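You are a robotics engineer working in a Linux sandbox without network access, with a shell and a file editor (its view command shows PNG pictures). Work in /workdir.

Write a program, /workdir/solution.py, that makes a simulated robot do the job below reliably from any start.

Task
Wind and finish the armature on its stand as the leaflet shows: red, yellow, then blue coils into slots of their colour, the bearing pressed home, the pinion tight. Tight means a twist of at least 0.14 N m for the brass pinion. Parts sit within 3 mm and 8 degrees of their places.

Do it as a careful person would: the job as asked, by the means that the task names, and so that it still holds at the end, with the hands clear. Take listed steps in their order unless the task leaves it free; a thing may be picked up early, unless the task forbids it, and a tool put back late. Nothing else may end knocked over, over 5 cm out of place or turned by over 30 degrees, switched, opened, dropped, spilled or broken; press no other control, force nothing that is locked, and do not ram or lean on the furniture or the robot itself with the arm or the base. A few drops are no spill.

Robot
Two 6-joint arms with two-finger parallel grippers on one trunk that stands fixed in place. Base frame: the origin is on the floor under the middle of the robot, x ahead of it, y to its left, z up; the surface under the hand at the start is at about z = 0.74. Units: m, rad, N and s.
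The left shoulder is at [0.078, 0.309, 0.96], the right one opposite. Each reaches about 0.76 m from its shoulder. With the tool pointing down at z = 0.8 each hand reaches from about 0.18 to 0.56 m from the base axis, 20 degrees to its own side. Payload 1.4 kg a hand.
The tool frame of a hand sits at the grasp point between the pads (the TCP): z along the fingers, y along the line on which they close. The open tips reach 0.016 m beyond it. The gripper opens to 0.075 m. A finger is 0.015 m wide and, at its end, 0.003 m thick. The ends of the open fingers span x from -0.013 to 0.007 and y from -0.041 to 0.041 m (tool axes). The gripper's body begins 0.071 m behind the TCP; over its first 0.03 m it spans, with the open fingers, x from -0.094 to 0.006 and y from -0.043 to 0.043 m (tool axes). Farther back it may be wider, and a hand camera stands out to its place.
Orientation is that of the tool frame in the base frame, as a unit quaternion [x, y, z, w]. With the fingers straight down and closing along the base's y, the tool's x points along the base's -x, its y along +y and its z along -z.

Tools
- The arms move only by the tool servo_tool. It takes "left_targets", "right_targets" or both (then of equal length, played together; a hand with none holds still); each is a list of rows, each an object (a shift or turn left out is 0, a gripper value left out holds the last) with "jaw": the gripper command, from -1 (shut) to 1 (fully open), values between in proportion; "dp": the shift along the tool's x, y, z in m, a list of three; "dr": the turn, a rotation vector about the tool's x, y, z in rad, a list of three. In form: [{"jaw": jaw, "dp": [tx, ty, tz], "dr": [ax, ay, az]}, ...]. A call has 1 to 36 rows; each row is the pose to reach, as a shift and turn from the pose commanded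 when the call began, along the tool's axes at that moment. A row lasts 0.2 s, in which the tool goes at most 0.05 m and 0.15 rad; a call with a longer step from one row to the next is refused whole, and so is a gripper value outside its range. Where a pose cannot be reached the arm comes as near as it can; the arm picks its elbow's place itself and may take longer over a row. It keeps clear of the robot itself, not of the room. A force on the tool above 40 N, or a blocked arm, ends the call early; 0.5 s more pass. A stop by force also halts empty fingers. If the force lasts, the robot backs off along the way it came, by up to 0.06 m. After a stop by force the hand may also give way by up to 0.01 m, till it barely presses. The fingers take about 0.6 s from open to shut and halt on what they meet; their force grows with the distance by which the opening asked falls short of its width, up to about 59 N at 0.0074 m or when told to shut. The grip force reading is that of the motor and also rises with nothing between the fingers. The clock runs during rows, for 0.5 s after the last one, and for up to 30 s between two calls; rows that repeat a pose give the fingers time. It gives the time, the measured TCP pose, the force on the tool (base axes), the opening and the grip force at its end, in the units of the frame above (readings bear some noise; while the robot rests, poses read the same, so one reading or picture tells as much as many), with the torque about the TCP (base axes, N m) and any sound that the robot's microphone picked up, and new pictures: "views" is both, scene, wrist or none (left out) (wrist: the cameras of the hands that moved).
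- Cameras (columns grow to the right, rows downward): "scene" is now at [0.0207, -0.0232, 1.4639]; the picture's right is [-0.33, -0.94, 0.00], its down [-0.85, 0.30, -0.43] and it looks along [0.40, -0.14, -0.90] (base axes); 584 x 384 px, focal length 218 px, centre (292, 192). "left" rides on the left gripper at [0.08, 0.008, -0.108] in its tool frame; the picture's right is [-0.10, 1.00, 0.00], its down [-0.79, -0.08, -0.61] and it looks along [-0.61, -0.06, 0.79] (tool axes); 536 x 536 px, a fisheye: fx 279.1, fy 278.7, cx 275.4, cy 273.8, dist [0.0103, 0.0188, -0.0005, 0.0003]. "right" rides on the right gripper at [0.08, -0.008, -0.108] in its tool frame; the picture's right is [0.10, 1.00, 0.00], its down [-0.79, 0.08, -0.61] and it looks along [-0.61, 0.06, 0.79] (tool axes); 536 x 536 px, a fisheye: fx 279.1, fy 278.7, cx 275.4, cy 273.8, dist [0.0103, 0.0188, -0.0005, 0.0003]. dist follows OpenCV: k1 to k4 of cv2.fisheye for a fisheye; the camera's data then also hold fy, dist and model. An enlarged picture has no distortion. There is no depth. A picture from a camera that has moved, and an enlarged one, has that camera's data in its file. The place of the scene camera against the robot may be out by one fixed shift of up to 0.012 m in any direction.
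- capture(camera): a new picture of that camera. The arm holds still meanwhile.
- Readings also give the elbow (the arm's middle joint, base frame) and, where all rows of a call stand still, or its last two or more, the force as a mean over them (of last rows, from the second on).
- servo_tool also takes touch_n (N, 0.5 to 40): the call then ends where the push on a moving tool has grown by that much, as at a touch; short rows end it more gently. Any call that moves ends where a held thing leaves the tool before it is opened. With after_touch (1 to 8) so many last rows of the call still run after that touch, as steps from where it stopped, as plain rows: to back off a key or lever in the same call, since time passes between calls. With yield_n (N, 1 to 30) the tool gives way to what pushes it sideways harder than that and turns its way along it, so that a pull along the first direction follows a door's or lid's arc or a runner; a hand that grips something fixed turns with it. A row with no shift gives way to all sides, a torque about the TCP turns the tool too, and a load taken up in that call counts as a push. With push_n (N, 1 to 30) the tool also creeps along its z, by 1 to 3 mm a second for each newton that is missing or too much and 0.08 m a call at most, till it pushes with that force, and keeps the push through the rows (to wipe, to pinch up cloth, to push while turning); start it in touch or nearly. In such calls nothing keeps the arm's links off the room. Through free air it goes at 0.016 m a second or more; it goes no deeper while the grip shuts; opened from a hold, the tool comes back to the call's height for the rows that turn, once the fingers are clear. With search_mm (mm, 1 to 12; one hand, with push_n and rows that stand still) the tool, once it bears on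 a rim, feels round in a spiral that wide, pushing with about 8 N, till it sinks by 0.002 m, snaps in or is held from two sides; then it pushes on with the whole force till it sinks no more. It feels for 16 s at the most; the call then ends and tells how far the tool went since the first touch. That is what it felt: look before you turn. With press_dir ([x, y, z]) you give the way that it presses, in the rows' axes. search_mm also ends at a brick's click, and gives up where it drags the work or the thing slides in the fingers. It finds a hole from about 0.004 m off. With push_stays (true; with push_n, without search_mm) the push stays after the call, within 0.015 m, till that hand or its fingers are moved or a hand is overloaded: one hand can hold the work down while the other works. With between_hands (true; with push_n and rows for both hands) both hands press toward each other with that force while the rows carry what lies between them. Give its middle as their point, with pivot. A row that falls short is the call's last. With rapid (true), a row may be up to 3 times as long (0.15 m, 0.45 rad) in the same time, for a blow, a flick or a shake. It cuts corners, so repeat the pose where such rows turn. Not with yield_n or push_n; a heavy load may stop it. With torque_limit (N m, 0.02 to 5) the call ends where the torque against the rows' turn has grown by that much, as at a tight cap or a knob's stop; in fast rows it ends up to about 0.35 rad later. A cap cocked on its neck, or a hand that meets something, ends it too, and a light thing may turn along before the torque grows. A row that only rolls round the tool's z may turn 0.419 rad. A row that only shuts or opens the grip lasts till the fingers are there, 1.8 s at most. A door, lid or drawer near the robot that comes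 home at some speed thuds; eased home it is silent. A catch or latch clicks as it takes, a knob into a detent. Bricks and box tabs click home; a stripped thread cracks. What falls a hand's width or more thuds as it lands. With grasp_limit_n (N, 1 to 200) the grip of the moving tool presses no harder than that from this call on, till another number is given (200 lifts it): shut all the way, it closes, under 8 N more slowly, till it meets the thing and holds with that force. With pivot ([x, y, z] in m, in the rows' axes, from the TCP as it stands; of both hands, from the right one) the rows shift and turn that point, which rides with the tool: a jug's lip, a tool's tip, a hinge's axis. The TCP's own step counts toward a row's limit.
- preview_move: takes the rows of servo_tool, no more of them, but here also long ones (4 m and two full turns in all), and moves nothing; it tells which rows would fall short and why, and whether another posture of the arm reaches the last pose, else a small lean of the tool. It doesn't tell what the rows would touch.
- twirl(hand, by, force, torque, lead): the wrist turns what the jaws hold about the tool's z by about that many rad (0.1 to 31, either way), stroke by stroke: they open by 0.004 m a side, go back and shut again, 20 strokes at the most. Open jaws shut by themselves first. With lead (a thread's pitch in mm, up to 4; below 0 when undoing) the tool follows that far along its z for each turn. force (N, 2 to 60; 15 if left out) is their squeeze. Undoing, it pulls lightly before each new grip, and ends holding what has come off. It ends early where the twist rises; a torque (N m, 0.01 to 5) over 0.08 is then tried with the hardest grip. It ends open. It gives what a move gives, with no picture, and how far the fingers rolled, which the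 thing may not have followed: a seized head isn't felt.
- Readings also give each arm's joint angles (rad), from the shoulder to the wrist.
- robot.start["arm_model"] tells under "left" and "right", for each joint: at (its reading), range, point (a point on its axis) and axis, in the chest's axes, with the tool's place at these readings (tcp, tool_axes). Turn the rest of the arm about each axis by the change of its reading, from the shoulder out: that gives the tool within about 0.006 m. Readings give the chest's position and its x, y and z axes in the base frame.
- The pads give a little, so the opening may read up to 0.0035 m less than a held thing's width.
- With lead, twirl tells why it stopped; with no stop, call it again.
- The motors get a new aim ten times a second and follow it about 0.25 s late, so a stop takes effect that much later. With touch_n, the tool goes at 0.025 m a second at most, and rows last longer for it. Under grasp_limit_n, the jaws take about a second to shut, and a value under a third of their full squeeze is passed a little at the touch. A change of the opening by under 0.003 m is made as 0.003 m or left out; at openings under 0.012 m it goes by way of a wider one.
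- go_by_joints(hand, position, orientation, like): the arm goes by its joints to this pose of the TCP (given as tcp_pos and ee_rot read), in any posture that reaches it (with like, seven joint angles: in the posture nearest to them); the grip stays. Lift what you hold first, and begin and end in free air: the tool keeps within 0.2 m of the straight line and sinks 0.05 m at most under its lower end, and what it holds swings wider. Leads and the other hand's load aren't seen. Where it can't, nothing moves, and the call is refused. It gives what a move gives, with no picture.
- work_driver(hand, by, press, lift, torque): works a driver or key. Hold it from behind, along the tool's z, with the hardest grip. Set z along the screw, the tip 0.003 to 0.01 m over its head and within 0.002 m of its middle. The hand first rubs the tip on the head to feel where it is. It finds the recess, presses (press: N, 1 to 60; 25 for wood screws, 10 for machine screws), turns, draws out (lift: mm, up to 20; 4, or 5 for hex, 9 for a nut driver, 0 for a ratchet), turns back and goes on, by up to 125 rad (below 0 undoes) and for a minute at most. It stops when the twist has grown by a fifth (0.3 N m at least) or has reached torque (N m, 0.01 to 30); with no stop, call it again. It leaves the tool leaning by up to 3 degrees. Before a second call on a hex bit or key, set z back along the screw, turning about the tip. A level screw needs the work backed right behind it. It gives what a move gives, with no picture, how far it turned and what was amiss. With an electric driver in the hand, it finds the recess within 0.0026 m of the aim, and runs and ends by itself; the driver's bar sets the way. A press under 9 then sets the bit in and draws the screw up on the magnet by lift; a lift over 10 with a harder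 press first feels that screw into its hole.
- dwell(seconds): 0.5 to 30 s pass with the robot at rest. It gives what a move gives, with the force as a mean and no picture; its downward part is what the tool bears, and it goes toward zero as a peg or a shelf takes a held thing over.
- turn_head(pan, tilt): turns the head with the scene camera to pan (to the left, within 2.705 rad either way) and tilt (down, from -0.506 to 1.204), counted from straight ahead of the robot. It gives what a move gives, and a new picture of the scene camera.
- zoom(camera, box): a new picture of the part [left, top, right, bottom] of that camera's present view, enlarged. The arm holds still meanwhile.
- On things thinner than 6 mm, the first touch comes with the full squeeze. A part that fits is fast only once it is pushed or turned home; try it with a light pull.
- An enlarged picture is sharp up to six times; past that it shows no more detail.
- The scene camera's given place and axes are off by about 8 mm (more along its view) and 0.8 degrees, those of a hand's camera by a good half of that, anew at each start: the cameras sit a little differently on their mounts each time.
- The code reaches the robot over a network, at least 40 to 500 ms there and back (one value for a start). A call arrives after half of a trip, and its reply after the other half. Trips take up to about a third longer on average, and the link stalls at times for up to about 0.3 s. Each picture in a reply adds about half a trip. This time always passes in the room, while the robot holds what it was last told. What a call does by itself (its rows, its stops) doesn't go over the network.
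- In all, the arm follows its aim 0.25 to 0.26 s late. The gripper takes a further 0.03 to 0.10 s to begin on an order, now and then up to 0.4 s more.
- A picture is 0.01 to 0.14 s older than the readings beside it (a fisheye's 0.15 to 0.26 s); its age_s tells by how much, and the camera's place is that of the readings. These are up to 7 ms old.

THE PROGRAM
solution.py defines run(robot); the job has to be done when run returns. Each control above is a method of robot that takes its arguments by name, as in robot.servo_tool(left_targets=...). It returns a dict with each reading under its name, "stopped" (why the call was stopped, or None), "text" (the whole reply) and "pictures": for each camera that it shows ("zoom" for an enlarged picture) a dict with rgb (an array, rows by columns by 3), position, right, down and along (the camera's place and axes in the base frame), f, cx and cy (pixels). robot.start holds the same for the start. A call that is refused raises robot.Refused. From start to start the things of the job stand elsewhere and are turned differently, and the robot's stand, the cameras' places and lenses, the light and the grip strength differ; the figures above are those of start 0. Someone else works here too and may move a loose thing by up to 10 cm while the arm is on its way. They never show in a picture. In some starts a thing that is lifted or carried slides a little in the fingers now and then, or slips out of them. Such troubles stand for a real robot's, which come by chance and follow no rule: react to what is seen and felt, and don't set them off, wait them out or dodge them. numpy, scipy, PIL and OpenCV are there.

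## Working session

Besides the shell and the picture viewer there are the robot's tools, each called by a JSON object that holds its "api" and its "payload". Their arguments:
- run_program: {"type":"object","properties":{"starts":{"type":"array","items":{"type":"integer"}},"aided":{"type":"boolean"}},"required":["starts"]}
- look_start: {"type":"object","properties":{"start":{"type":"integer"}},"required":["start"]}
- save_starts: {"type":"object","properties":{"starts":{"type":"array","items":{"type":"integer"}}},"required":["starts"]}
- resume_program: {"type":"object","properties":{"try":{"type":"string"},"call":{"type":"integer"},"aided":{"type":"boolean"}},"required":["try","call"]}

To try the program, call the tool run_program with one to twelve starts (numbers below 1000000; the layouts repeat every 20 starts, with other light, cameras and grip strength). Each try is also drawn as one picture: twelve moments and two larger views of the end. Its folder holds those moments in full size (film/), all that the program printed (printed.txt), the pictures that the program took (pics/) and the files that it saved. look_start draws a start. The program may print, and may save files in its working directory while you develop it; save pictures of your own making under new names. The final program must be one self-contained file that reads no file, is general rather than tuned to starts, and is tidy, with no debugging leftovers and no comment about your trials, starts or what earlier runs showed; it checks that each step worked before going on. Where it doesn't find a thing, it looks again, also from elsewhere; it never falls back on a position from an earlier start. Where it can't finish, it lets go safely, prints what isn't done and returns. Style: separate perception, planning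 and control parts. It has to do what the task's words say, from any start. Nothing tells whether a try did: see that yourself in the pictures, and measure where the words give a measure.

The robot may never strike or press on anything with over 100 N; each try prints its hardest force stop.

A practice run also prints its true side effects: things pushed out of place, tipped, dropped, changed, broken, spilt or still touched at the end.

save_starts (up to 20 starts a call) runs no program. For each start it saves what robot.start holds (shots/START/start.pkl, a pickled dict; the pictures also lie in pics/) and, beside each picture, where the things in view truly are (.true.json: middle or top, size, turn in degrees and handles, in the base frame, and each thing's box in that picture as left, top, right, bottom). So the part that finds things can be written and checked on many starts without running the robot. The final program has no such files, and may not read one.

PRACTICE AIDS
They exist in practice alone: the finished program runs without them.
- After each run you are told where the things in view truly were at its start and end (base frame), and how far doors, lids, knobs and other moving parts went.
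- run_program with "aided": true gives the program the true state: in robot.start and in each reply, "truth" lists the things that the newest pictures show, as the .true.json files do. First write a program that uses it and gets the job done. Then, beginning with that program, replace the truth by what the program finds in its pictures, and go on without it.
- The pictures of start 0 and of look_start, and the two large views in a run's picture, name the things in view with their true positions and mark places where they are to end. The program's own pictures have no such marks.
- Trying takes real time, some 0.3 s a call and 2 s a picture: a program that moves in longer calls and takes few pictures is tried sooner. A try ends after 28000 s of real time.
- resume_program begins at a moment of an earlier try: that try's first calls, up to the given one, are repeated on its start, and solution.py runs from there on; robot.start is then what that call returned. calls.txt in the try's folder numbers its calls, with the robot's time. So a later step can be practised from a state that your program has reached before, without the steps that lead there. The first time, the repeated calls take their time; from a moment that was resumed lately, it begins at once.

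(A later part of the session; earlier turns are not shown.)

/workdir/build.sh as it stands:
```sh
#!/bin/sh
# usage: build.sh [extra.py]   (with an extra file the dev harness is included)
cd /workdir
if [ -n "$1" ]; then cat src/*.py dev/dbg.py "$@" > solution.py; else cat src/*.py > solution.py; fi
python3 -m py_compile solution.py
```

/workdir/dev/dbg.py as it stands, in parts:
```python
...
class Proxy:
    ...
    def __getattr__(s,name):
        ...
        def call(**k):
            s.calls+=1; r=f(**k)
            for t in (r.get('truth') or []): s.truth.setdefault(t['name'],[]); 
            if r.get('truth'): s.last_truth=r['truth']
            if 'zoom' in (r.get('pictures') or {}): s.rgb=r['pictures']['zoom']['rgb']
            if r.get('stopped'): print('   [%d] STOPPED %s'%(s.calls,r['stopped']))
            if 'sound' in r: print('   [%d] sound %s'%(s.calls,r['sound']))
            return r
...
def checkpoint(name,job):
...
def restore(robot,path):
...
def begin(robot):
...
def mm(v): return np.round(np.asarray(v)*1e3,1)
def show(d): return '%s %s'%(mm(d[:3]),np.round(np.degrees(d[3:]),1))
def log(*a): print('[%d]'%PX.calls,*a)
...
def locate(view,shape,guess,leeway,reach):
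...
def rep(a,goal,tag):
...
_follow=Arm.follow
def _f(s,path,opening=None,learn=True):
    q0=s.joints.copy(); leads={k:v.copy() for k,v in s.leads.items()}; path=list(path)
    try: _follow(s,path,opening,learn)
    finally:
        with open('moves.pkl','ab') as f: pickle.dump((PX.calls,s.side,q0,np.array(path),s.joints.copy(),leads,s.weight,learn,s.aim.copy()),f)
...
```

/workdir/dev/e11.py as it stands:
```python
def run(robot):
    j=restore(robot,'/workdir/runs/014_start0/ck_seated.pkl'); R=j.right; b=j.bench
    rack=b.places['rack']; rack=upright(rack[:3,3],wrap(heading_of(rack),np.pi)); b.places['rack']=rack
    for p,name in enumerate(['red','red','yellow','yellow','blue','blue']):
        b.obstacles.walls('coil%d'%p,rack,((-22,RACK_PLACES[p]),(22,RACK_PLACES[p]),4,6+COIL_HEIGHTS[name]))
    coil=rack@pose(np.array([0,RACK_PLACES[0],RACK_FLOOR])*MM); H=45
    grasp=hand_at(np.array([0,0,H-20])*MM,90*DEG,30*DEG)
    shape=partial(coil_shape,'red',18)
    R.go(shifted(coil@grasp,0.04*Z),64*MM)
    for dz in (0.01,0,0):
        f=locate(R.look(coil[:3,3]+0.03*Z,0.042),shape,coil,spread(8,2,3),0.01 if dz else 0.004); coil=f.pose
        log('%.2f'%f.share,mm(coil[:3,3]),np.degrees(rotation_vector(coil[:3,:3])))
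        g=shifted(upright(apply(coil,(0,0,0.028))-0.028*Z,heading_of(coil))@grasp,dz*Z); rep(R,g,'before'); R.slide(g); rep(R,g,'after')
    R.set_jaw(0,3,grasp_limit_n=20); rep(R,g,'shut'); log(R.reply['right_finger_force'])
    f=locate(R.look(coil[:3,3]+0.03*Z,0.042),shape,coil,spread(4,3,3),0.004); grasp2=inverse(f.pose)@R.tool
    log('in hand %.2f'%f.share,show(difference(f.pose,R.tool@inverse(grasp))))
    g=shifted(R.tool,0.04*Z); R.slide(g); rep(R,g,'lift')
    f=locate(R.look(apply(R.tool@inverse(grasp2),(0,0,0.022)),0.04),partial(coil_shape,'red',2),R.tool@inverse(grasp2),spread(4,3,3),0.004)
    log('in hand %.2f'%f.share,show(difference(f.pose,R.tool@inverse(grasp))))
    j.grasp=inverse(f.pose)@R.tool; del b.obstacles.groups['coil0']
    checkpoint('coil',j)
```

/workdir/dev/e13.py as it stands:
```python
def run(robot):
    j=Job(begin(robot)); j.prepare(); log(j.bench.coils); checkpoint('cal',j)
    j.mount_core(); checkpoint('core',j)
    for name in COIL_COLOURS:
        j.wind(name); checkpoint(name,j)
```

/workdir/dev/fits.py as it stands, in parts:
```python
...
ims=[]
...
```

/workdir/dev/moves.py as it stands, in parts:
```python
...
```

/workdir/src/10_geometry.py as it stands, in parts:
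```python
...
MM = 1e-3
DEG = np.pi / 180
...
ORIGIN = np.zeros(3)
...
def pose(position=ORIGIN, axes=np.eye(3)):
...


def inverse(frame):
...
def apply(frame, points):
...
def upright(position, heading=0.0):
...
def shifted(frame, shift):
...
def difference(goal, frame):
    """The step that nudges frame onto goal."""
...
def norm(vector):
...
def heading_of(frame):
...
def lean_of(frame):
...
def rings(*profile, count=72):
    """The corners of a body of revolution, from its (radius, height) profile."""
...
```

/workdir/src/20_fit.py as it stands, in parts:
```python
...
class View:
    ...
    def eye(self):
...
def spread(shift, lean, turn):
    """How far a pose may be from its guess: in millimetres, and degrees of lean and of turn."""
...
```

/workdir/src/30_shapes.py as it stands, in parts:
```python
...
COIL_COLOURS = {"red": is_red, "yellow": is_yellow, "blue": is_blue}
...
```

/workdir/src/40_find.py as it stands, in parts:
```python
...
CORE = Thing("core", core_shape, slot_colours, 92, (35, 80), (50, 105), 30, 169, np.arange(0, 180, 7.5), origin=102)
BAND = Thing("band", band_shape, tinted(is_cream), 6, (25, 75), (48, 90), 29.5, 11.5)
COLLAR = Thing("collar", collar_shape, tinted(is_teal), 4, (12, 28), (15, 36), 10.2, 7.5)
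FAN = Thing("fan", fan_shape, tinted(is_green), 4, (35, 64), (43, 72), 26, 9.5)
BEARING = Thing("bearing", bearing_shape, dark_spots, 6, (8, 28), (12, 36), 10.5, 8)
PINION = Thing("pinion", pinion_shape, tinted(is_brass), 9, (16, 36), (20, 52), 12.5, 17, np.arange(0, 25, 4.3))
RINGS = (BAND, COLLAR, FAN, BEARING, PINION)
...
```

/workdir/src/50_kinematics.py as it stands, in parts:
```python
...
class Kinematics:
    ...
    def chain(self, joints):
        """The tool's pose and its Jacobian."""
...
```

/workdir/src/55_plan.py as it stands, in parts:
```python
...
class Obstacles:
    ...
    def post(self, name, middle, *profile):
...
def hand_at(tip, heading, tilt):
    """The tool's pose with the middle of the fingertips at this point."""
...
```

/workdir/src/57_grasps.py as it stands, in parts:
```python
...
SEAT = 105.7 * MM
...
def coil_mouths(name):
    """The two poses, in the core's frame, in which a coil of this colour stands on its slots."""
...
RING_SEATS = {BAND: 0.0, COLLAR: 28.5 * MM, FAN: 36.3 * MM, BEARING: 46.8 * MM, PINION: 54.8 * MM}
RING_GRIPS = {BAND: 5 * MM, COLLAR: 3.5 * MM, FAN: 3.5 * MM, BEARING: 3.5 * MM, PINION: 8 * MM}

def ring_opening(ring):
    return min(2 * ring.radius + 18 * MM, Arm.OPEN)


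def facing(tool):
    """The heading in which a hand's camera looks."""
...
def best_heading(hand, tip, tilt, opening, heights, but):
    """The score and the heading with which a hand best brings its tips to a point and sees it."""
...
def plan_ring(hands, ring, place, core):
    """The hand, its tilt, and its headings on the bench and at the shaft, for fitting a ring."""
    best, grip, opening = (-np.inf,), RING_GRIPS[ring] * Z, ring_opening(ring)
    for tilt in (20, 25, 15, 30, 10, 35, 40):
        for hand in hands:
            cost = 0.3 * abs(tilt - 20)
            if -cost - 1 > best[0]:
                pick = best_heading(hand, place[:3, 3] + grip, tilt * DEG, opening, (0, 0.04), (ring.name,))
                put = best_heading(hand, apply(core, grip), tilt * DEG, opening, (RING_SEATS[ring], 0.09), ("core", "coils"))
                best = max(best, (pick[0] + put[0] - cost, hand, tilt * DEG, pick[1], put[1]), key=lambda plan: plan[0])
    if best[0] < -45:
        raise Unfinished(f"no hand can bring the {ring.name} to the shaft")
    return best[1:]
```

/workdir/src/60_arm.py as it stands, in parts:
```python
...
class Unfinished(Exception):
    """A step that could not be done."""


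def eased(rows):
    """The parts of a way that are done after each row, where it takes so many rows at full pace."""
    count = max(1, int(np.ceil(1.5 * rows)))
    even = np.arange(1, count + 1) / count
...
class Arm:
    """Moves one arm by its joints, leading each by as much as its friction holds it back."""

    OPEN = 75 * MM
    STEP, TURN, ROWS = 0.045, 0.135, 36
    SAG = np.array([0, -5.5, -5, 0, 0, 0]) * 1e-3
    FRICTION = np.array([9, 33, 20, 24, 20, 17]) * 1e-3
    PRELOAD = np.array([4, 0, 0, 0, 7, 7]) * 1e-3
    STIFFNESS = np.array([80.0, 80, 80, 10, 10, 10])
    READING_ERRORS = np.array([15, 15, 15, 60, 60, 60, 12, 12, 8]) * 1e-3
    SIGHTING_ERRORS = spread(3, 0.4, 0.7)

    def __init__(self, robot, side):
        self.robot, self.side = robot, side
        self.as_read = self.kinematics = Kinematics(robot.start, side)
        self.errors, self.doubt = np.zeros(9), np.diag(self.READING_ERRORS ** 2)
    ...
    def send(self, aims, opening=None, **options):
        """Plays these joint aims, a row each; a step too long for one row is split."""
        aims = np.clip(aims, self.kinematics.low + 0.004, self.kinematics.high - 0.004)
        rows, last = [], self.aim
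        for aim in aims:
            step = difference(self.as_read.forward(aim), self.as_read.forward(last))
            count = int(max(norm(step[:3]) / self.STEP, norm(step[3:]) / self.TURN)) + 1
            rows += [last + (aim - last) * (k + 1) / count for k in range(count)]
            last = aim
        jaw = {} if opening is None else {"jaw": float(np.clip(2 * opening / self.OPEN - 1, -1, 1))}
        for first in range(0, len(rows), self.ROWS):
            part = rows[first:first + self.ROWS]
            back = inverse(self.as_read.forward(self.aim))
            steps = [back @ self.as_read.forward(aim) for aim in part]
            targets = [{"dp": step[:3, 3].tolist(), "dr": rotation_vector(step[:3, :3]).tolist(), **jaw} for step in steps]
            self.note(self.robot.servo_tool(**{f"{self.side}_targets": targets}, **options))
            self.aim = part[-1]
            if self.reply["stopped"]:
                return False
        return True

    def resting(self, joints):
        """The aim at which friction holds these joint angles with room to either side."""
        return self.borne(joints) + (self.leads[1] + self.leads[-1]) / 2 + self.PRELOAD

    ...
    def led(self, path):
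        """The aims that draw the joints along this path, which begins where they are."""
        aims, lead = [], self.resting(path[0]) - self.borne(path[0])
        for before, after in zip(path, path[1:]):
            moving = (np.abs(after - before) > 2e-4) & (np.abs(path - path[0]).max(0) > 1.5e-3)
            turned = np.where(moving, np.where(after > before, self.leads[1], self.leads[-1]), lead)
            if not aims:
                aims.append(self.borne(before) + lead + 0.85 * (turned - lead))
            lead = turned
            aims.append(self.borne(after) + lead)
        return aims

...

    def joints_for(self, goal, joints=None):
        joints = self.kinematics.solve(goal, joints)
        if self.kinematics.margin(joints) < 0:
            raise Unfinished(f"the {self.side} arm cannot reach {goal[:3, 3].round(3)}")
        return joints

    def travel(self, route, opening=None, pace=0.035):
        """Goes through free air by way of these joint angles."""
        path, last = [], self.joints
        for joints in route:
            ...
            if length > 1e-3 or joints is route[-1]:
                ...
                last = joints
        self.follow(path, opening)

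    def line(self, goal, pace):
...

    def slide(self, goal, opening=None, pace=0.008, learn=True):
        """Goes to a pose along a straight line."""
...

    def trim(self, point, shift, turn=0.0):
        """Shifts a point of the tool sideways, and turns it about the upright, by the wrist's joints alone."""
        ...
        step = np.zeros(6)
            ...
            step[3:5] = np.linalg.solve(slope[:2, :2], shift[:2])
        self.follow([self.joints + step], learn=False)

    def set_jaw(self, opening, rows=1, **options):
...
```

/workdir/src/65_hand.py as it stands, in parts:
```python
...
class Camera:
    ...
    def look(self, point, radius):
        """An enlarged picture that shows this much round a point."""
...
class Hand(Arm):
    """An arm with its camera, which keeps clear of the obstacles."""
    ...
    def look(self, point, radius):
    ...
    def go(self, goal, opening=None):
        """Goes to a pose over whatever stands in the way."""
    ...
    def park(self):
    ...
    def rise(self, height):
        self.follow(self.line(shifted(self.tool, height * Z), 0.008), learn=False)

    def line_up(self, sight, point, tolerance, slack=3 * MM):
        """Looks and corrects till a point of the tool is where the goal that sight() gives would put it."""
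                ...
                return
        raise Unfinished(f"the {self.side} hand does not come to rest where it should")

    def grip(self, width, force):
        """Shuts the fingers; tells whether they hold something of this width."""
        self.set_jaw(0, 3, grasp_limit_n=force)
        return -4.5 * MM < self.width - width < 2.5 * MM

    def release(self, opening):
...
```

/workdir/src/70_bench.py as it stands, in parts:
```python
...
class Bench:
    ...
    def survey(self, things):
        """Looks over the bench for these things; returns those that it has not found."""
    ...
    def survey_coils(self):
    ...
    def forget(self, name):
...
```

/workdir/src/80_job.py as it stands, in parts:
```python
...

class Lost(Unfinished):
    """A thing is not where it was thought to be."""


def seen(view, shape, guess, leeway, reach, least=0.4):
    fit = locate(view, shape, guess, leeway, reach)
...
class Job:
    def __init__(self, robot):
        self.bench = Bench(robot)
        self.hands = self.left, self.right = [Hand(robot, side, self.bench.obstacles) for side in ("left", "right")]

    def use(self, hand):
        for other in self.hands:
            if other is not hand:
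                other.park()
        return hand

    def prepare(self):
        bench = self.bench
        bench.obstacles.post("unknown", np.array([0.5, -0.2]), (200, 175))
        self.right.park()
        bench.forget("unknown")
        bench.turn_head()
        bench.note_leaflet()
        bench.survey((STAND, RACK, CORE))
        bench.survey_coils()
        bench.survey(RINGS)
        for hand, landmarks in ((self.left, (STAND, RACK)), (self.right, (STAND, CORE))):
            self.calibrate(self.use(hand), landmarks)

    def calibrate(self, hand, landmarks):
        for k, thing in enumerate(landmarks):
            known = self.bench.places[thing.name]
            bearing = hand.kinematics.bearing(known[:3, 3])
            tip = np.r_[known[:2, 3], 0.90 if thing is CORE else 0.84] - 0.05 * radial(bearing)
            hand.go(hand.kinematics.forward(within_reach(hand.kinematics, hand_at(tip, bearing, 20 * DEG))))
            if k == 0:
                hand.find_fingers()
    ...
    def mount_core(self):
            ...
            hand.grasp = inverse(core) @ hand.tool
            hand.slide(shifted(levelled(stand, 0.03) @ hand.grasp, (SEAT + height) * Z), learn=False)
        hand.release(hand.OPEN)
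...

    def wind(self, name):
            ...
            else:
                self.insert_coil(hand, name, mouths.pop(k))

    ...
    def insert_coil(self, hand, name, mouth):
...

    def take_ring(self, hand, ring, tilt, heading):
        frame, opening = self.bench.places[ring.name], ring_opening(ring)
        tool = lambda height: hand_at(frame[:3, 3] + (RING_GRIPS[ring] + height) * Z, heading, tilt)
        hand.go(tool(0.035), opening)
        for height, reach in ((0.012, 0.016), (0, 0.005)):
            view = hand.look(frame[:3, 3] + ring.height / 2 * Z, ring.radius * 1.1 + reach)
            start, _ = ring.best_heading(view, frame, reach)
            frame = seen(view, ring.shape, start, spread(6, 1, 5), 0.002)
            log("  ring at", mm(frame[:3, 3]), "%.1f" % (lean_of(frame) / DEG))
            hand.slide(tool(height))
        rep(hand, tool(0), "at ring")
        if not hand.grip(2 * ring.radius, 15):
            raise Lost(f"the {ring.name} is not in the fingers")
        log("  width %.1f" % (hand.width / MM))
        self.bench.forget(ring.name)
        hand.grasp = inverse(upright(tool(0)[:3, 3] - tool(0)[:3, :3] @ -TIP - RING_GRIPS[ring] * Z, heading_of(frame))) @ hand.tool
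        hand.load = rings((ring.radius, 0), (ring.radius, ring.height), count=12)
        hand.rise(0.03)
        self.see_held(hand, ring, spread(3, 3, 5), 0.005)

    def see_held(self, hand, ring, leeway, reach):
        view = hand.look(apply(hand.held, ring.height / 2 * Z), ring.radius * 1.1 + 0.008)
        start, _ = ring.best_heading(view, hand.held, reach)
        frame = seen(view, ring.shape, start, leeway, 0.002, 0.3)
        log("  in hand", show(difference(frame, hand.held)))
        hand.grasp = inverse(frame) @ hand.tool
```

```bash
cd /workdir && python3 - <<'E'
import re
p='src/60_arm.py'; s=open(p).read()
s=s.replace("""    SAG = np.array([0, -5.5, -5, 0, 0, 0]) * 1e-3
    FRICTION = np.array([9, 33, 20, 24, 20, 17]) * 1e-3
""","""    SAG = np.array([-2, -3.2, -5.5, -0.7, -0.5, -0.5]) * 1e-3
    FRICTION = np.array([10.5, 33, 19.5, 27.5, 19, 17.5]) * 1e-3
    FRICTION_BY_REACH = np.array([0, 55, 0, 0, 0, 0]) * 1e-3
""")
a=s.index("    def resting(self, joints):"); b=s.index("    def joints_for(")
s=s[:a]+'''    def aim_for(self, joints, ways=0):
        """The aim that draws each joint its way (1 or -1), or leaves it to friction with room to either side (0)."""
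        rise = self.kinematics.chain(joints)[1][2]
        friction = (self.leads[1] - self.leads[-1]) / 2 + self.FRICTION_BY_REACH * (rise[3] - rise[1] - 0.44)
        middle = joints + self.weight * rise / self.STIFFNESS + (self.leads[1] + self.leads[-1]) / 2
        return middle + np.where(ways, ways * friction, self.PRELOAD)

    def led(self, path):
        """The aims that draw the joints along this path, which begins where they are."""
        aims, ways = [], np.zeros(6)
        for before, after in zip(path, path[1:]):
            moving = (np.abs(after - before) > 2e-4) & (np.abs(path - path[0]).max(0) > 1.5e-3)
            ways = np.where(moving, np.sign(after - before), ways)
            if not aims:
                aims.append(0.15 * self.aim_for(before) + 0.85 * self.aim_for(before, ways))
            aims.append(self.aim_for(after, ways))
        return aims

    def follow(self, path, opening=None, learn=0.0):
        """Runs along a joint path and comes to rest at its end; learns this share of what the joints fall short."""
        path = np.array([self.joints, *path])
        aims = self.led(path)
        if not self.send(aims + [aims[-1], self.aim_for(path[-1])], opening):
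            raise Unfinished(f"the {self.side} arm was stopped: {self.reply['stopped']}")
        way, miss = path[-1] - path[-2], np.clip(path[-1] - self.joints, -0.01, 0.01)
        for sign in (-1, 1):
            self.leads[sign] += learn * miss * ((sign * way > 2e-4) & (sign * (path[-1] - path[0]) > 0.004))

'''+s[b:]
s=s.replace("        self.follow(path, opening)\n","        self.follow(path, opening, 0.3)\n")
s=s.replace("pace=0.008, learn=True):","pace=0.008, learn=0.5):")
s=s.replace("self.follow([self.joints + step], learn=False)","self.follow([self.joints + step])")
s=s.replace("""            self.aim = part[-1]
""","""            self.aim = self.joints.copy() if "the measured one" in self.reply["text"] else part[-1]
""")
s=s.replace('''    def trim(self''','''    def settle(self, goal, slack):
        """Slides to a pose, again and again till the height is right."""
        for _ in range(5):
            self.slide(goal)
            miss = difference(goal, self.tool)
            if abs(miss[2]) < slack and norm(miss[:2]) < 2.5 * MM:
                break

    def trim(self''')
open(p,'w').write(s)
p='src/65_hand.py'; s=open(p).read()
s=s.replace("self.follow(self.line(shifted(self.tool, height * Z), 0.008), learn=False)","self.slide(shifted(self.tool, height * Z), learn=0)").replace("self.resting(","self.aim_for(")
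open(p,'w').write(s)
p='src/80_job.py'; s=open(p).read()
s=s.replace("learn=False","learn=0")
a=s.index("    def take_ring(")
s=s[:a]+'''    def take_ring(self, hand, ring, tilt, heading):
        frame, opening = self.bench.places[ring.name], ring_opening(ring)
        tool = lambda height: hand_at(frame[:3, 3] + (RING_GRIPS[ring] + height) * Z, heading, tilt)
        hand.go(tool(0.035), opening)
        for height, reach in ((0.012, 0.016), (0, 0.005)):
            view = hand.look(frame[:3, 3] + ring.height / 2 * Z, ring.radius * 1.1 + reach)
            start, _ = ring.best_heading(view, frame, reach)
            frame = seen(view, ring.shape, start, spread(6, 1, 5), 0.002)
            log("  ring at", mm(frame[:3, 3]), "%.1f" % (lean_of(frame) / DEG))
            hand.settle(tool(height), 1.2 * MM + height)
        rep(hand, tool(0), "at ring")
        middle = apply(inverse(hand.tool), frame[:3, 3])
        hand.grasp = inverse(upright(apply(hand.tool, middle * (1, 0, 1)), heading_of(frame))) @ hand.tool
        if not hand.grip(2 * ring.radius, 15):
            raise Lost(f"the {ring.name} is not in the fingers")
        log("  width %.1f" % (hand.width / MM))
        self.bench.forget(ring.name)
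        hand.load = rings((ring.radius, 0), (ring.radius, ring.height), count=12)
        hand.rise(0.03)
        self.see_held(hand, ring, spread(3, 3, 5), 0.005)

    def see_held(self, hand, ring, leeway, reach):
        view = hand.look(apply(hand.held, ring.height / 2 * Z), ring.radius * 1.1 + 0.008)
        start, _ = ring.best_heading(view, hand.held, reach)
        frame = seen(view, ring.shape, start, leeway, 0.002, 0.3)
        log("  in hand", show(difference(frame, hand.held)))
        hand.grasp = inverse(frame) @ hand.tool
'''
open(p,'w').write(s)
p='dev/dbg.py'; s=open(p).read()
s=s.replace("def _f(s,path,opening=None,learn=True):","def _f(s,path,opening=None,learn=0.0):")
open(p,'w').write(s)
E
./build.sh dev/e13.py
```

```text
(no output)
```

{"api": "run_program", "payload": {"starts": [0]}}

```text
start 0: the program crashed; ended at 65 s after 33 calls; force stops 0; side effects: wind core is still touched; picture: runs/025_start0/film.png
truly, at the start (base frame, m): unwound core middle [0.53, -0.26, 0.828], turned -70.0 degrees; red sleeved coil middle [0.495, 0.038, 0.768], turned 0.0 degrees; red sleeved coil middle [0.495, 0.08, 0.768], turned 0.0 degrees; yellow sleeved coil middle [0.495, 0.122, 0.772], turned 0.0 degrees; yellow sleeved coil middle [0.495, 0.164, 0.772], turned 0.0 degrees; blue sleeved coil middle [0.495, 0.206, 0.776], turned 0.0 degrees; blue sleeved coil middle [0.495, 0.248, 0.776], turned 0.0 degrees; binding band middle [0.587, -0.376, 0.746], turned -82.0 degrees; shaft collar middle [0.541, -0.127, 0.744], turned -74.0 degrees; cooling fan middle [0.365, -0.255, 0.745], turned -73.0 degrees; ball bearing middle [0.405, -0.44, 0.744], turned -118.0 degrees; brass pinion middle [0.394, -0.352, 0.749], turned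 -117.0 degrees
truly, at the end (base frame, m): unwound core middle [0.533, -0.262, 0.829], turned -72.0 degrees; red sleeved coil middle [0.495, 0.038, 0.768], turned 0.0 degrees; red sleeved coil middle [0.495, 0.08, 0.768], turned 0.0 degrees; yellow sleeved coil middle [0.495, 0.122, 0.772], turned 0.0 degrees; yellow sleeved coil middle [0.495, 0.164, 0.772], turned 0.0 degrees; blue sleeved coil middle [0.495, 0.206, 0.776], turned 0.0 degrees; blue sleeved coil middle [0.495, 0.248, 0.776], turned 0.0 degrees; binding band middle [0.587, -0.376, 0.746], turned -82.0 degrees; shaft collar middle [0.541, -0.127, 0.744], turned -74.0 degrees; cooling fan middle [0.365, -0.255, 0.745], turned -73.0 degrees; ball bearing middle [0.405, -0.44, 0.744], turned -118.0 degrees; brass pinion middle [0.394, -0.352, 0.749], turned -117.0 degrees; leaflet middle [0.801, -0.17, 0.873], turned -84.0 degrees
[26] {0: ('red', 1), 1: ('red', 1), 2: ('yellow', 1), 3: ('yellow', 1), 4: ('blue', 1), 5: ('blue', 1)}
== checkpoint cal call 26
   [33] STOPPED stopped in row 11 (right hand): the held thing left the tool; the commanded pose is now the measured one
Traceback (most recent call last):
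  File "solution.py", line 1609, in run
    j.mount_core(); checkpoint('core',j)
    ~~~~~~~~~~~~^^
  File "solution.py", line 1438, in mount_core
    hand.rise(0.06)
    ~~~~~~~~~^^^^^^
  File "solution.py", line 1260, in rise
    self.slide(shifted(self.tool, height * Z), learn=0)
    ~~~~~~~~~~^^^^^^^^^^^^^^^^^^^^^^^^^^^^^^^^^^^^^^^^^
  File "solution.py", line 1163, in slide
    self.follow(self.line(goal, pace), opening, learn)
    ~~~~~~~~~~~^^^^^^^^^^^^^^^^^^^^^^^^^^^^^^^^^^^^^^^
  File "solution.py", line 1597, in _f
    try: _follow(s,path,opening,learn)
         ~~~~~~~^^^^^^^^^^^^^^^^^^^^^^
  File "solution.py", line 1131, in follow
    raise Unfinished(f"the {self.side} arm was stopped: {self.reply['stopped']}")
<run_path>.Unfinished: the right arm was stopped: stopped in row 11 (right hand): the held thing left the tool; the commanded pose is now the measured one
```

```bash
cd /workdir && cat runs/025_start0/fits/log.txt; cat runs/025_start0/calls.txt | tail -9; python3 dev/moves.py 025 26-34 runs/025_start0/ck_cal.pkl; python3 dev/fits.py 025 26-34 2 500; ls runs/025_start0/film
```

```text
[18] stand share 0.86 off [11.1 10.7  4.1] [ 4.1 -1.8 -1.2] doubt [0.1 0.1 0.2] [0.1 0.1 0.1]
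[18] stand share 0.86 off [-0. -0.  0.] [ 0.  0. -0.] doubt [0.1 0.1 0.2] [0.1 0.1 0.1]
[20] rack share 0.73 off [ 0.8  2.2 -6.2] [ 0.1  0.5 -0.4] doubt [0.2 0.2 0.3] [0.2 0.2 0.2]
[20] rack share 0.73 off [ 0.  0. -0.] [-0. -0. -0.] doubt [0.2 0.2 0.3] [0.2 0.2 0.2]
[24] stand share 0.81 off [0.4 5.6 2.8] [ 1.2  0.7 -2. ] doubt [0.2 0.1 0.2] [0.1 0.1 0.1]
[24] stand share 0.81 off [ 0.  0. -0.] [-0. -0. -0.] doubt [0.2 0.1 0.2] [0.1 0.1 0.1]
[26] core share 0.99 off [ 4.9 -1.2 -3.3] [-0.3  0.3  0. ] doubt [0.1 0.  0.1] [0.1 0.1 0.1]
[26] core share 0.99 off [ 0.  0. -0.] [0. 0. 0.] doubt [0.1 0.  0.1] [0.1 0.1 0.1]
[28] core share 0.99 off [ 1.  -0.2 -0.6] [-0.2  0.4  0.2] doubt [0.  0.1 0.1] [0.1 0.1 0. ]
[30] core share 0.99 off [ 0.4 -0.  -0.2] [-0.  -0.  -0.1] doubt [0.  0.1 0.1] [0.1 0.1 0. ]
25 46.2 s servo_tool
26 46.6 s zoom
27 51.4 s servo_tool
28 52.0 s zoom
29 55.0 s servo_tool
30 55.5 s zoom
31 58.4 s servo_tool
32 60.8 s servo_tool
33 64.9 s servo_tool
27 right 14 dq [  -6.  379. -510.  334. -218. -941.] miss [-0. -2.  1.  0.  2.  4.] [  4.  45.  61.  65.  77. -52.]
29 right 5 dq [  0.  25.  59. -77.   0.  -7.] miss [-1.  2. -2. -1. -0. -4.] [  4.  46.  65.  61.  77. -52.]
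31 right 4 dq [  1.  14.  54. -68.   0.   5.] miss [ 1. -2. 11. -9.  0.  2.] [  4.  47.  68.  56.  77. -52.]
33 right 12 dq [   0.  -27. -191.  219.    0.    0.] miss [ -0. -38.  -6. -18.  -0.  -1.] [  4.  43.  57.  68.  77. -52.]
3 (1000, 1000, 3)
00_0s.png
01_6s.png
02_7s.png
03_17s.png
04_24s.png
05_30s.png
06_36s.png
07_41s.png
08_47s.png
09_58s.png
10_65s.png
11_65s.png
```

View /workdir/runs/025_start0/film.png

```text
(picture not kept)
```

```bash
cd /workdir && python3 - <<'E'
p='dev/dbg.py'; s=open(p).read()
s=s.replace("""            if r.get('stopped'): print""","""            with open('replies.txt','a') as fh: fh.write('[%d] %s %s\\n%s\\n'%(s.calls,name,{a:(len(b) if a.endswith('targets') else b) for a,b in k.items()},r['text']))
            if r.get('stopped'): print""")
open(p,'w').write(s)
E
cat > dev/e18.py <<'E'
def run(robot):
    j=restore(robot,'/workdir/runs/025_start0/ck_cal.pkl')
    def rise(s,h):
        for k in range(6):
            rep(s,s.tool,'up %.1f %.1f'%(s.tool[2,3]*1e3,s.reply['right_finger_force']))
            v=s.look(s.tool[:3,3],0.042); f=locate(v,core_shape,s.held,spread(5,3,3),0.006); log(f.share,show(difference(f.pose,s.held)))
            s.slide(shifted(s.tool,0.01*Z),learn=0)
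        raise SystemExit
    Hand.rise=rise
    j.mount_core()
E
./build.sh dev/e18.py
```

```text
(no output)
```

{"api": "resume_program", "payload": {"try": "025_start0", "call": 26}}

```text
start 0: the program crashed; ended at 69 s after 12 calls; force stops 0; side effects: wind core is still touched; picture: runs/026_start0/film.png
truly, at the start (base frame, m): unwound core middle [0.53, -0.26, 0.828], turned -70.0 degrees; red sleeved coil middle [0.495, 0.038, 0.768], turned 0.0 degrees; red sleeved coil middle [0.495, 0.08, 0.768], turned 0.0 degrees; yellow sleeved coil middle [0.495, 0.122, 0.772], turned 0.0 degrees; yellow sleeved coil middle [0.495, 0.164, 0.772], turned 0.0 degrees; blue sleeved coil middle [0.495, 0.206, 0.776], turned 0.0 degrees; blue sleeved coil middle [0.495, 0.248, 0.776], turned 0.0 degrees; binding band middle [0.587, -0.376, 0.746], turned -82.0 degrees; shaft collar middle [0.541, -0.127, 0.744], turned -74.0 degrees; cooling fan middle [0.365, -0.255, 0.745], turned -73.0 degrees; ball bearing middle [0.405, -0.44, 0.744], turned -118.0 degrees; brass pinion middle [0.394, -0.352, 0.749], turned -117.0 degrees
truly, at the end (base frame, m): unwound core middle [0.535, -0.261, 0.829], turned -73.0 degrees; red sleeved coil middle [0.495, 0.038, 0.768], turned 0.0 degrees; red sleeved coil middle [0.495, 0.08, 0.768], turned 0.0 degrees; yellow sleeved coil middle [0.495, 0.122, 0.772], turned 0.0 degrees; yellow sleeved coil middle [0.495, 0.164, 0.772], turned 0.0 degrees; blue sleeved coil middle [0.495, 0.206, 0.776], turned 0.0 degrees; blue sleeved coil middle [0.495, 0.248, 0.776], turned 0.0 degrees; binding band middle [0.587, -0.376, 0.746], turned -82.0 degrees; shaft collar middle [0.541, -0.127, 0.744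], turned -74.0 degrees; cooling fan middle [0.365, -0.255, 0.745], turned -73.0 degrees; ball bearing middle [0.405, -0.44, 0.744], turned -118.0 degrees; brass pinion middle [0.394, -0.352, 0.749], turned -117.0 degrees; leaflet middle [0.801, -0.17, 0.873], turned -84.0 degrees
[32] up 844.1 36.3 [0. 0. 0.] [0. 0. 0.] dq [ 1.8 -3.2 -3.8 -0.2  4.7  6.6] F [-1.1  0.8 -0.2] w 60.0
[33] 0.9560723514211886 [0.2 0.1 0.2] [ 0.1  0.1 -0. ]
[34] up 853.1 36.4 [0. 0. 0.] [0. 0. 0.] dq [  1.7 -38.9 -16.   -6.9   6.    6.2] F [ 3.9  0.2 -5.5] w 60.0
[35] 0.958656330749354 [0.2 0.1 0.2] [ 0.1  0.1 -0. ]
[36] up 857.5 36.5 [0. 0. 0.] [0. 0. 0.] dq [  2.  -39.4 -33.5   9.1   6.    6.5] F [-0.2  0.  -6.7] w 60.0
[37] 0.9560723514211886 [0.2 0.1 0.2] [ 0.1  0.1 -0. ]
   [38] STOPPED stopped in row 5 (right hand): the held thing left the tool; the commanded pose is now the measured one
Traceback (most recent call last):
  File "solution.py", line 1617, in run
    j.mount_core()
    ~~~~~~~~~~~~^^
  File "solution.py", line 1438, in mount_core
    hand.rise(0.06)
    ~~~~~~~~~^^^^^^
  File "solution.py", line 1614, in rise
    s.slide(shifted(s.tool,0.01*Z),learn=0)
    ~~~~~~~^^^^^^^^^^^^^^^^^^^^^^^^^^^^^^^^
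  File "solution.py", line 1163, in slide
    self.follow(self.line(goal, pace), opening, learn)
    ~~~~~~~~~~~^^^^^^^^^^^^^^^^^^^^^^^^^^^^^^^^^^^^^^^
  File "solution.py", line 1598, in _f
    try: _follow(s,path,opening,learn)
         ~~~~~~~^^^^^^^^^^^^^^^^^^^^^^
  File "solution.py", line 1131, in follow
    raise Unfinished(f"the {self.side} arm was stopped: {self.reply['stopped']}")
<run_path>.Unfinished: the right arm was stopped: stopped in row 5 (right hand): the held thing left the tool; the commanded pose is now the measured one
```

```bash
cd /workdir && grep -v "^left\|^chest\|^head" runs/026_start0/replies.txt | tail -42 | cut -c1-300
```

```text
right_elbow: [0.2731, -0.2842, 1.139]
right joints allow a turn about the tool's z of: [2.967, -1.047]
[33] zoom {'camera': 'right', 'box': [197, 181, 374, 358]}
2.80 times; it has an f, cx and cy of its own
[34] servo_tool {'right_targets': 5}
clock: 63.1
right_tcp_pos: [0.528, -0.2616, 0.8541]
right_ee_rot: [-0.475, 0.87, 0.071, 0.107]
right_force: [3.9, 0.2, -5.5]
right_torque: [0.01, 0.04, 0.08]
right_width: 0.06
right_finger_force: 36.4
right_joint angles: [0.077, 0.824, 0.0, 1.147, 1.031, 1.353, -0.908]
right_elbow: [0.2731, -0.2842, 1.139]
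right joints allow a turn about the tool's z of: [2.967, -1.047]
[35] zoom {'camera': 'right', 'box': [197, 181, 374, 358]}
2.80 times; it has an f, cx and cy of its own
[36] servo_tool {'right_targets': 5}
clock: 66.0
right_tcp_pos: [0.5277, -0.2618, 0.8586]
right_ee_rot: [-0.475, 0.871, 0.072, 0.105]
right_force: [-0.2, 0.0, -6.7]
right_torque: [0.05, -0.04, 0.05]
right_width: 0.06
right_finger_force: 36.5
right_joint angles: [0.077, 0.824, 0.0, 1.129, 1.052, 1.353, -0.908]
right_elbow: [0.273, -0.284, 1.1399]
right joints allow a turn about the tool's z of: [2.967, -1.047]
[37] zoom {'camera': 'right', 'box': [197, 181, 374, 358]}
2.80 times; it has an f, cx and cy of its own
[38] servo_tool {'right_targets': 5}
clock: 69.0
right_tcp_pos: [0.5332, -0.2613, 0.8816]
right_ee_rot: [-0.476, 0.869, 0.065, 0.119]
right_force: [3.5, -0.5, -0.5]
right_torque: [0.05, 0.07, 0.04]
right_width: 0.0445
right_finger_force: 0.0
right_joint angles: [0.077, 0.801, 0.0, 1.079, 1.096, 1.354, -0.908]
right_elbow: [0.2689, -0.284, 1.144]
right joints allow a turn about the tool's z of: [2.967, -1.047]
stopped in row 5 (right hand): the held thing left the tool; the commanded pose is now the measured one
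```

```bash
cd /workdir && python3 - <<'E'
p='src/60_arm.py'; s=open(p).read()
s=s.replace('''    """A step that could not be done."""
''','''    """A step that could not be done."""


class Mishap(Unfinished):
    """Something went amiss that a fresh look and a new try may put right."""
''')
s=s.replace('''raise Unfinished(f"the {self.side} arm was stopped: {self.reply['stopped']}")''','''raise Mishap(f"the {self.side} arm {self.reply['stopped']}")''')
open(p,'w').write(s)
p='src/65_hand.py'; s=open(p).read()
s=s.replace("self.set_jaw(0, 3, grasp_limit_n=force)","self.set_jaw(width - 10 * MM, 3, grasp_limit_n=force)")
s=s.replace('''raise Unfinished(f"the {self.side} hand does not come''','''raise Mishap(f"the {self.side} hand does not come''')
open(p,'w').write(s)
p='src/80_job.py'; s=open(p).read()
s=s.replace('''class Lost(Unfinished):
    """A thing is not where it was thought to be."""


''','').replace("Lost(","Mishap(")
s=s.replace('''for side in ("left", "right")]
''','''for side in ("left", "right")]
        self.loose, self.mouths = [CORE, *RINGS], {name: coil_mouths(name) for name in COIL_COLOURS}
        self.fitted = []

    def persist(self, step, *arguments):
        """Does a step; after a mishap it lets go, looks over the bench and begins the step anew."""
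        for _ in range(4):
            try:
                return step(*arguments)
            except Mishap as mishap:
                print("mishap:", mishap)
                self.stand_clear()
                self.look_again()
        raise Unfinished("too many mishaps")

    def stand_clear(self):
        for hand in self.hands:
            if not hand.parked:
                hand.release(min(hand.width + 25 * MM, hand.OPEN))
                hand.rise(0.03)
                hand.park()

    def look_again(self):
        for thing in self.loose:
            self.bench.forget(thing.name)
        self.bench.survey(self.loose)
        self.bench.survey_coils()
''')
s=s.replace('''        hand.rise(0.03)

    def wind(self, name):
        mouths = coil_mouths(name)
''','''        self.loose.remove(CORE)
        hand.rise(0.03)

    def wind(self, name):
        mouths = self.mouths[name]
''')
s=s.replace("self.insert_coil(hand, name, mouths.pop(k))","self.insert_coil(hand, name, mouths[k])\n                del mouths[k]")
s+='''
    def see_armature(self, hand, core, also=()):
        """The poses of the armature and of the ring in the fingers, from a wide and a close picture."""
        shape = partial(armature_shape, self.fitted + list(also))
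        wide = hand.look(apply(core, 0.025 * Z), 0.055)
        return seen(wide, shape, core, spread(6, 1, 2), 0.008, 0.3), wide

    def lower_ring(self, hand, ring, heading):
        """Brings the held ring down over the shaft, lining it up above each narrow place."""
        core = self.bench.places["core"]

        def over(height, heading):
            return core @ upright(height * Z, heading - heading_of(core) - facing(hand.grasp)) @ hand.grasp

        def sight(height):
            nonlocal core
            bottom = (inverse(core) @ hand.held)[2, 3] / MM
            core, wide = self.see_armature(hand, core, [(ring.radius / MM, bottom, bottom + ring.height / MM)])
            self.see_held(hand, ring, spread(2, 2, 2), 0.003)
            log("  ring on core", show(difference(inverse(core) @ hand.held, upright(ORIGIN, heading_of(inverse(core) @ hand.held)))))
            return over(height, facing(hand.tool))

        hand.go(over(0.085, heading))
        for height, tolerance in RING_GATES[ring]:
            hand.slide(sight(height) if height > 0.06 else over(height, facing(hand.tool)))
            hand.line_up(partial(sight, height), lambda: inverse(hand.grasp)[:3, 3], tolerance, 2 * MM)
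        goal = over(RING_DROPS[ring], facing(hand.tool))
        hand.slide(goal, learn=0)
        rep(hand, goal, "lowered")
        sight(0)
        return core

    def fit_ring(self, ring):
        hand, tilt, on_bench, at_shaft = plan_ring(self.hands, ring, self.bench.places[ring.name], self.bench.places["core"])
        log("---", ring.name, hand.side, round(tilt / DEG), round(on_bench / DEG), round(at_shaft / DEG))
        self.take_ring(self.use(hand), ring, tilt, on_bench)
        core = self.lower_ring(hand, ring, at_shaft)
        hand.release(ring_opening(ring))
        seat = RING_SEATS[ring] / MM
        self.fitted.append((ring.radius / MM, seat, seat + ring.height / MM))
        self.loose.remove(ring)
        core, _ = self.see_armature(hand, core)
        view = hand.look(apply(core, (RING_SEATS[ring] + ring.height / 2) * Z), ring.radius * 1.1 + 0.012)
        fit = locate(view, ring.shape, core @ pose(RING_SEATS[ring] * Z), spread((4, 4, 8), 3, 1), 0.012)
        log("  seated %.2f" % fit.share, show(difference(inverse(core) @ fit.pose, np.eye(4))), "core", show(difference(core, self.bench.places["core"])))
        self.bench.obstacles.post(ring.name, self.bench.places["core"][:3, 3], (ring.radius / MM, (SEAT + RING_SEATS[ring] + ring.height) / MM))
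        hand.rise(0.04)
'''
open(p,'w').write(s)
p='src/57_grasps.py'; s=open(p).read()
s=s.replace('''

def ring_opening''','''RING_GATES = {BAND: [(72 * MM, 3 * MM), (32 * MM, 1 * MM)], COLLAR: [(71 * MM, 1 * MM), (51 * MM, 0.5 * MM)],
              FAN: [(71 * MM, 1 * MM), (51 * MM, 0.5 * MM)], BEARING: [(70.5 * MM, 0.4 * MM)], PINION: [(70.5 * MM, 0.4 * MM)]}
RING_DROPS = {BAND: 4 * MM, COLLAR: 41 * MM, FAN: 41 * MM, BEARING: 59 * MM, PINION: 64 * MM}


def ring_opening''')
s=s.replace('("core", "coils"))','("core", "coils", "band", "collar", "fan", "bearing")[:2 + RINGS.index(ring)])')
open(p,'w').write(s)
E
cat > dev/e13.py <<'E'
def run(robot):
    j=Job(begin(robot)); j.prepare(); log(j.bench.coils); checkpoint('cal',j)
    j.persist(j.mount_core); checkpoint('core',j)
    for name in COIL_COLOURS:
        j.persist(j.wind,name); checkpoint(name,j)
    for ring in RINGS[:3]:
        j.fit_ring(ring); checkpoint(ring.name,j)
E
./build.sh dev/e13.py
```

```text
(no output)
```

{"api": "run_program", "payload": {"starts": [0]}}

```text
start 0: the program crashed; ended at 606 s after 239 calls; force stops 0; side effects: none; picture: runs/027_start0/film.png
truly, at the start (base frame, m): unwound core middle [0.53, -0.26, 0.828], turned -70.0 degrees; red sleeved coil middle [0.495, 0.038, 0.768], turned 0.0 degrees; red sleeved coil middle [0.495, 0.08, 0.768], turned 0.0 degrees; yellow sleeved coil middle [0.495, 0.122, 0.772], turned 0.0 degrees; yellow sleeved coil middle [0.495, 0.164, 0.772], turned 0.0 degrees; blue sleeved coil middle [0.495, 0.206, 0.776], turned 0.0 degrees; blue sleeved coil middle [0.495, 0.248, 0.776], turned 0.0 degrees; binding band middle [0.587, -0.376, 0.746], turned -82.0 degrees; shaft collar middle [0.541, -0.127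, 0.744], turned -74.0 degrees; cooling fan middle [0.365, -0.255, 0.745], turned -73.0 degrees; ball bearing middle [0.405, -0.44, 0.744], turned -118.0 degrees; brass pinion middle [0.394, -0.352, 0.749], turned -117.0 degrees
truly, at the end (base frame, m): unwound core middle [0.455, -0.1, 0.832], turned -90.0 degrees; red sleeved coil middle [0.463, -0.1, 0.834], turned -90.0 degrees; red sleeved coil middle [0.447, -0.1, 0.834], turned 91.0 degrees; yellow sleeved coil middle [0.459, -0.093, 0.838], turned -30.0 degrees; yellow sleeved coil middle [0.451, -0.107, 0.838], turned 151.0 degrees; blue sleeved coil middle [0.451, -0.093, 0.842], turned 30.0 degrees; blue sleeved coil middle [0.46, -0.107, 0.842], turned -150.0 degrees; binding band middle [0.456, -0.099, 0.852], turned -46.0 degrees; shaft collar middle [0.541, -0.127, 0.744], turned -74.0 degrees; cooling fan middle [0.365, -0.255, 0.745], turned -73.0 degrees; ball bearing middle [0.405, -0.44, 0.744], turned -118.0 degrees; brass pinion middle [0.394, -0.352, 0.749], turned -117.0 degrees; leaflet middle [0.801, -0.17, 0.873], turned -84.0 degrees
 coil in mouth [-0.2 -0.4  6.1] [ 0.1  0.1 -0. ]
[188] entered [-0.9  0.5 -0.6] [ 0.1  0.1 -0. ] dq [ 1.3 -6.6 -1.  -1.2  7.   5.4] F [-0.3  0.6 -1.8] w 50.3
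[190] --- blue 2 None 0 left 40 -5.6
[195] at coil [-0.9 -0.4  0.1] [-0.1  0.3 -0. ] dq [ 2.4 -3.1 -8.7  6.1  3.8  5.6] F [-4.9  1.3 -0.7] w 64.3
[199]   coil in mouth [ 0.3 -0.8 30. ] [-1.5 -0.7 -0.7]
[201]   coil in mouth [-0.8  0.3 24.3] [ 0.2 -0.1  0.4]
[203]   coil in mouth [-0.7 -0.3  5.7] [0.1 0.  0.2]
[204] entered [-0.1 -0.6  0.2] [-0.2 -0.2 -0.1] dq [ 2.6 -9.6  1.4 -9.7  5.2  3.6] F [ 2.8 -3.2  0.1] w 50.4
[206]   seated 0.41 [  0.5  -0.5 -34. ] [-1.6 -0.   0.2]
== checkpoint blue call 207
[207] --- band right 20 -9 26
[211]   ring at [ 581.2 -381.1  742.1] 0.7
[213]   ring at [ 581.4 -381.   741.9] 0.7
[214] at ring [ 0.5 -0.4  1. ] [-0.  -0.1  0.1] dq [ 1.6 -5.3 -8.3  2.1  6.6  4. ] F [-5.6  1.8 -1. ] w 75.0
[215]   width 58.7
[217]   in hand [-0.5 -0.3 -0.3] [-0.6 -0.4 -1.4]
[220]   in hand [ 0.1  0.  -0.2] [-0.   0.1 -0.4]
[220]   ring on core [ 1.5  2.4 86.1] [-0.1  0.4 -0. ]
[223]   in hand [ 0.  0. -0.] [ 0.  -0.   0.5]
[223]   ring on core [-0.7 -0.  71.6] [-0.2  0.2  0. ]
[226]   in hand [-0.1 -0.1  0.1] [-0.   0.1 -0.2]
[226]   ring on core [-0.4  0.  32.3] [ 0.2 -0.3 -0. ]
[227] lowered [ 0.1 -0.1 -0.6] [-0.1  0.1  0.1] dq [ 1.9 -2.6 -6.2 -0.2  6.4  3.6] F [-0.7  0.2  0.2] w 58.7
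[229]   in hand [-0.1 -0.1  0.1] [-0.   0.1  0. ]
[229]   ring on core [-0.6 -0.1  4.8] [ 0.2 -0.3 -0. ]
[232]   seated 0.66 [-0.7 -0.1  2.1] [ 0.4 -0.5  0. ] core [-0.8  0.   0.3] [0.1 0.3 0.2]
== checkpoint band call 233
[233] --- collar right 20 64 26
[235]   ring at [ 535.  -135.8  747.3] 0.5
[237]   ring at [ 535.  -136.5  746.4] 0.4
[238] at ring [0.2 0.4 1.1] [ 0.1 -0.1 -0.1] dq [ 2.4 -8.2 -4.3 -2.4  5.3  7.6] F [ 4.  -0.1 -0.1] w 38.6
Traceback (most recent call last):
  File "solution.py", line 1692, in run
    j.fit_ring(ring); checkpoint(ring.name,j)
    ~~~~~~~~~~^^^^^^
  File "solution.py", line 1607, in fit_ring
    self.take_ring(self.use(hand), ring, tilt, on_bench)
    ~~~~~~~~~~~~~~^^^^^^^^^^^^^^^^^^^^^^^^^^^^^^^^^^^^^^
  File "solution.py", line 1559, in take_ring
    raise Mishap(f"the {ring.name} is not in the fingers")
<run_path>.Mishap: the collar is not in the fingers
```

```bash
cd /workdir && grep -n "mishap\|STOPPED\|sound" runs/027_start0/printed.txt; tail -12 runs/027_start0/fits/log.txt; python3 dev/fits.py 027 213,226,232,235,237,231 3 450
```

```text
[219] armature share 0.94 off [-1.1 -0.6  0.4] [ 0.4 -0.3  0.1] doubt [0.2 0.1 0.4] [0.3 0.5 0.2]
[220] band share 0.80 off [ 0.1  0.  -0.2] [-0.   0.1 -0.4] doubt [0.1 0.1 0.1] [0.1 0.1 1.3]
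[222] armature share 0.98 off [ 0.3 -0.   0.1] [ 0.1 -0.1  0.1] doubt [0.2 0.1 0.4] [0.4 0.5 0.2]
[223] band share 0.82 off [ 0.  0. -0.] [ 0.  -0.   0.5] doubt [0.1 0.1 0.1] [0.1 0.1 1.3]
[225] armature share 0.98 off [-0.2  0.1 -0.1] [-0.2  0.4  0. ] doubt [0.1 0.1 0.2] [0.2 0.2 0.2]
[226] band share 0.77 off [-0.1 -0.1  0.1] [-0.   0.1 -0.2] doubt [0.1 0.1 0.1] [0.1 0.1 1.4]
[228] armature share 0.94 off [ 0.4  0.2 -0.1] [-0.2  0.3 -0.1] doubt [0.1 0.1 0.2] [0.2 0.3 0.2]
[229] band share 0.65 off [-0.1 -0.1  0.1] [-0.   0.1  0. ] doubt [0.1 0.1 0.1] [0.1 0.1 1.4]
[231] armature share 0.91 off [-0.3  0.4  0. ] [ 0.1 -0.   0.1] doubt [0.1 0.1 0.2] [0.2 0.3 0.2]
[232] band share 0.66 off [-0.7 -0.1  2.1] [ 0.4 -0.5  0. ] doubt [0.1 0.1 0.1] [0.1 0.1 0.9]
[235] collar share 0.99 off [-1.9 -5.7  5.9] [ 0.5 -0.   1. ] doubt [0.1 0.2 0.2] [0.2 0.2 3. ]
[237] collar share 0.97 off [-0.   0.1 -0. ] [-0.1  0.1 -0.8] doubt [0.1 0.2 0.1] [0.2 0.2 3. ]
6 (900, 1350, 3)
```

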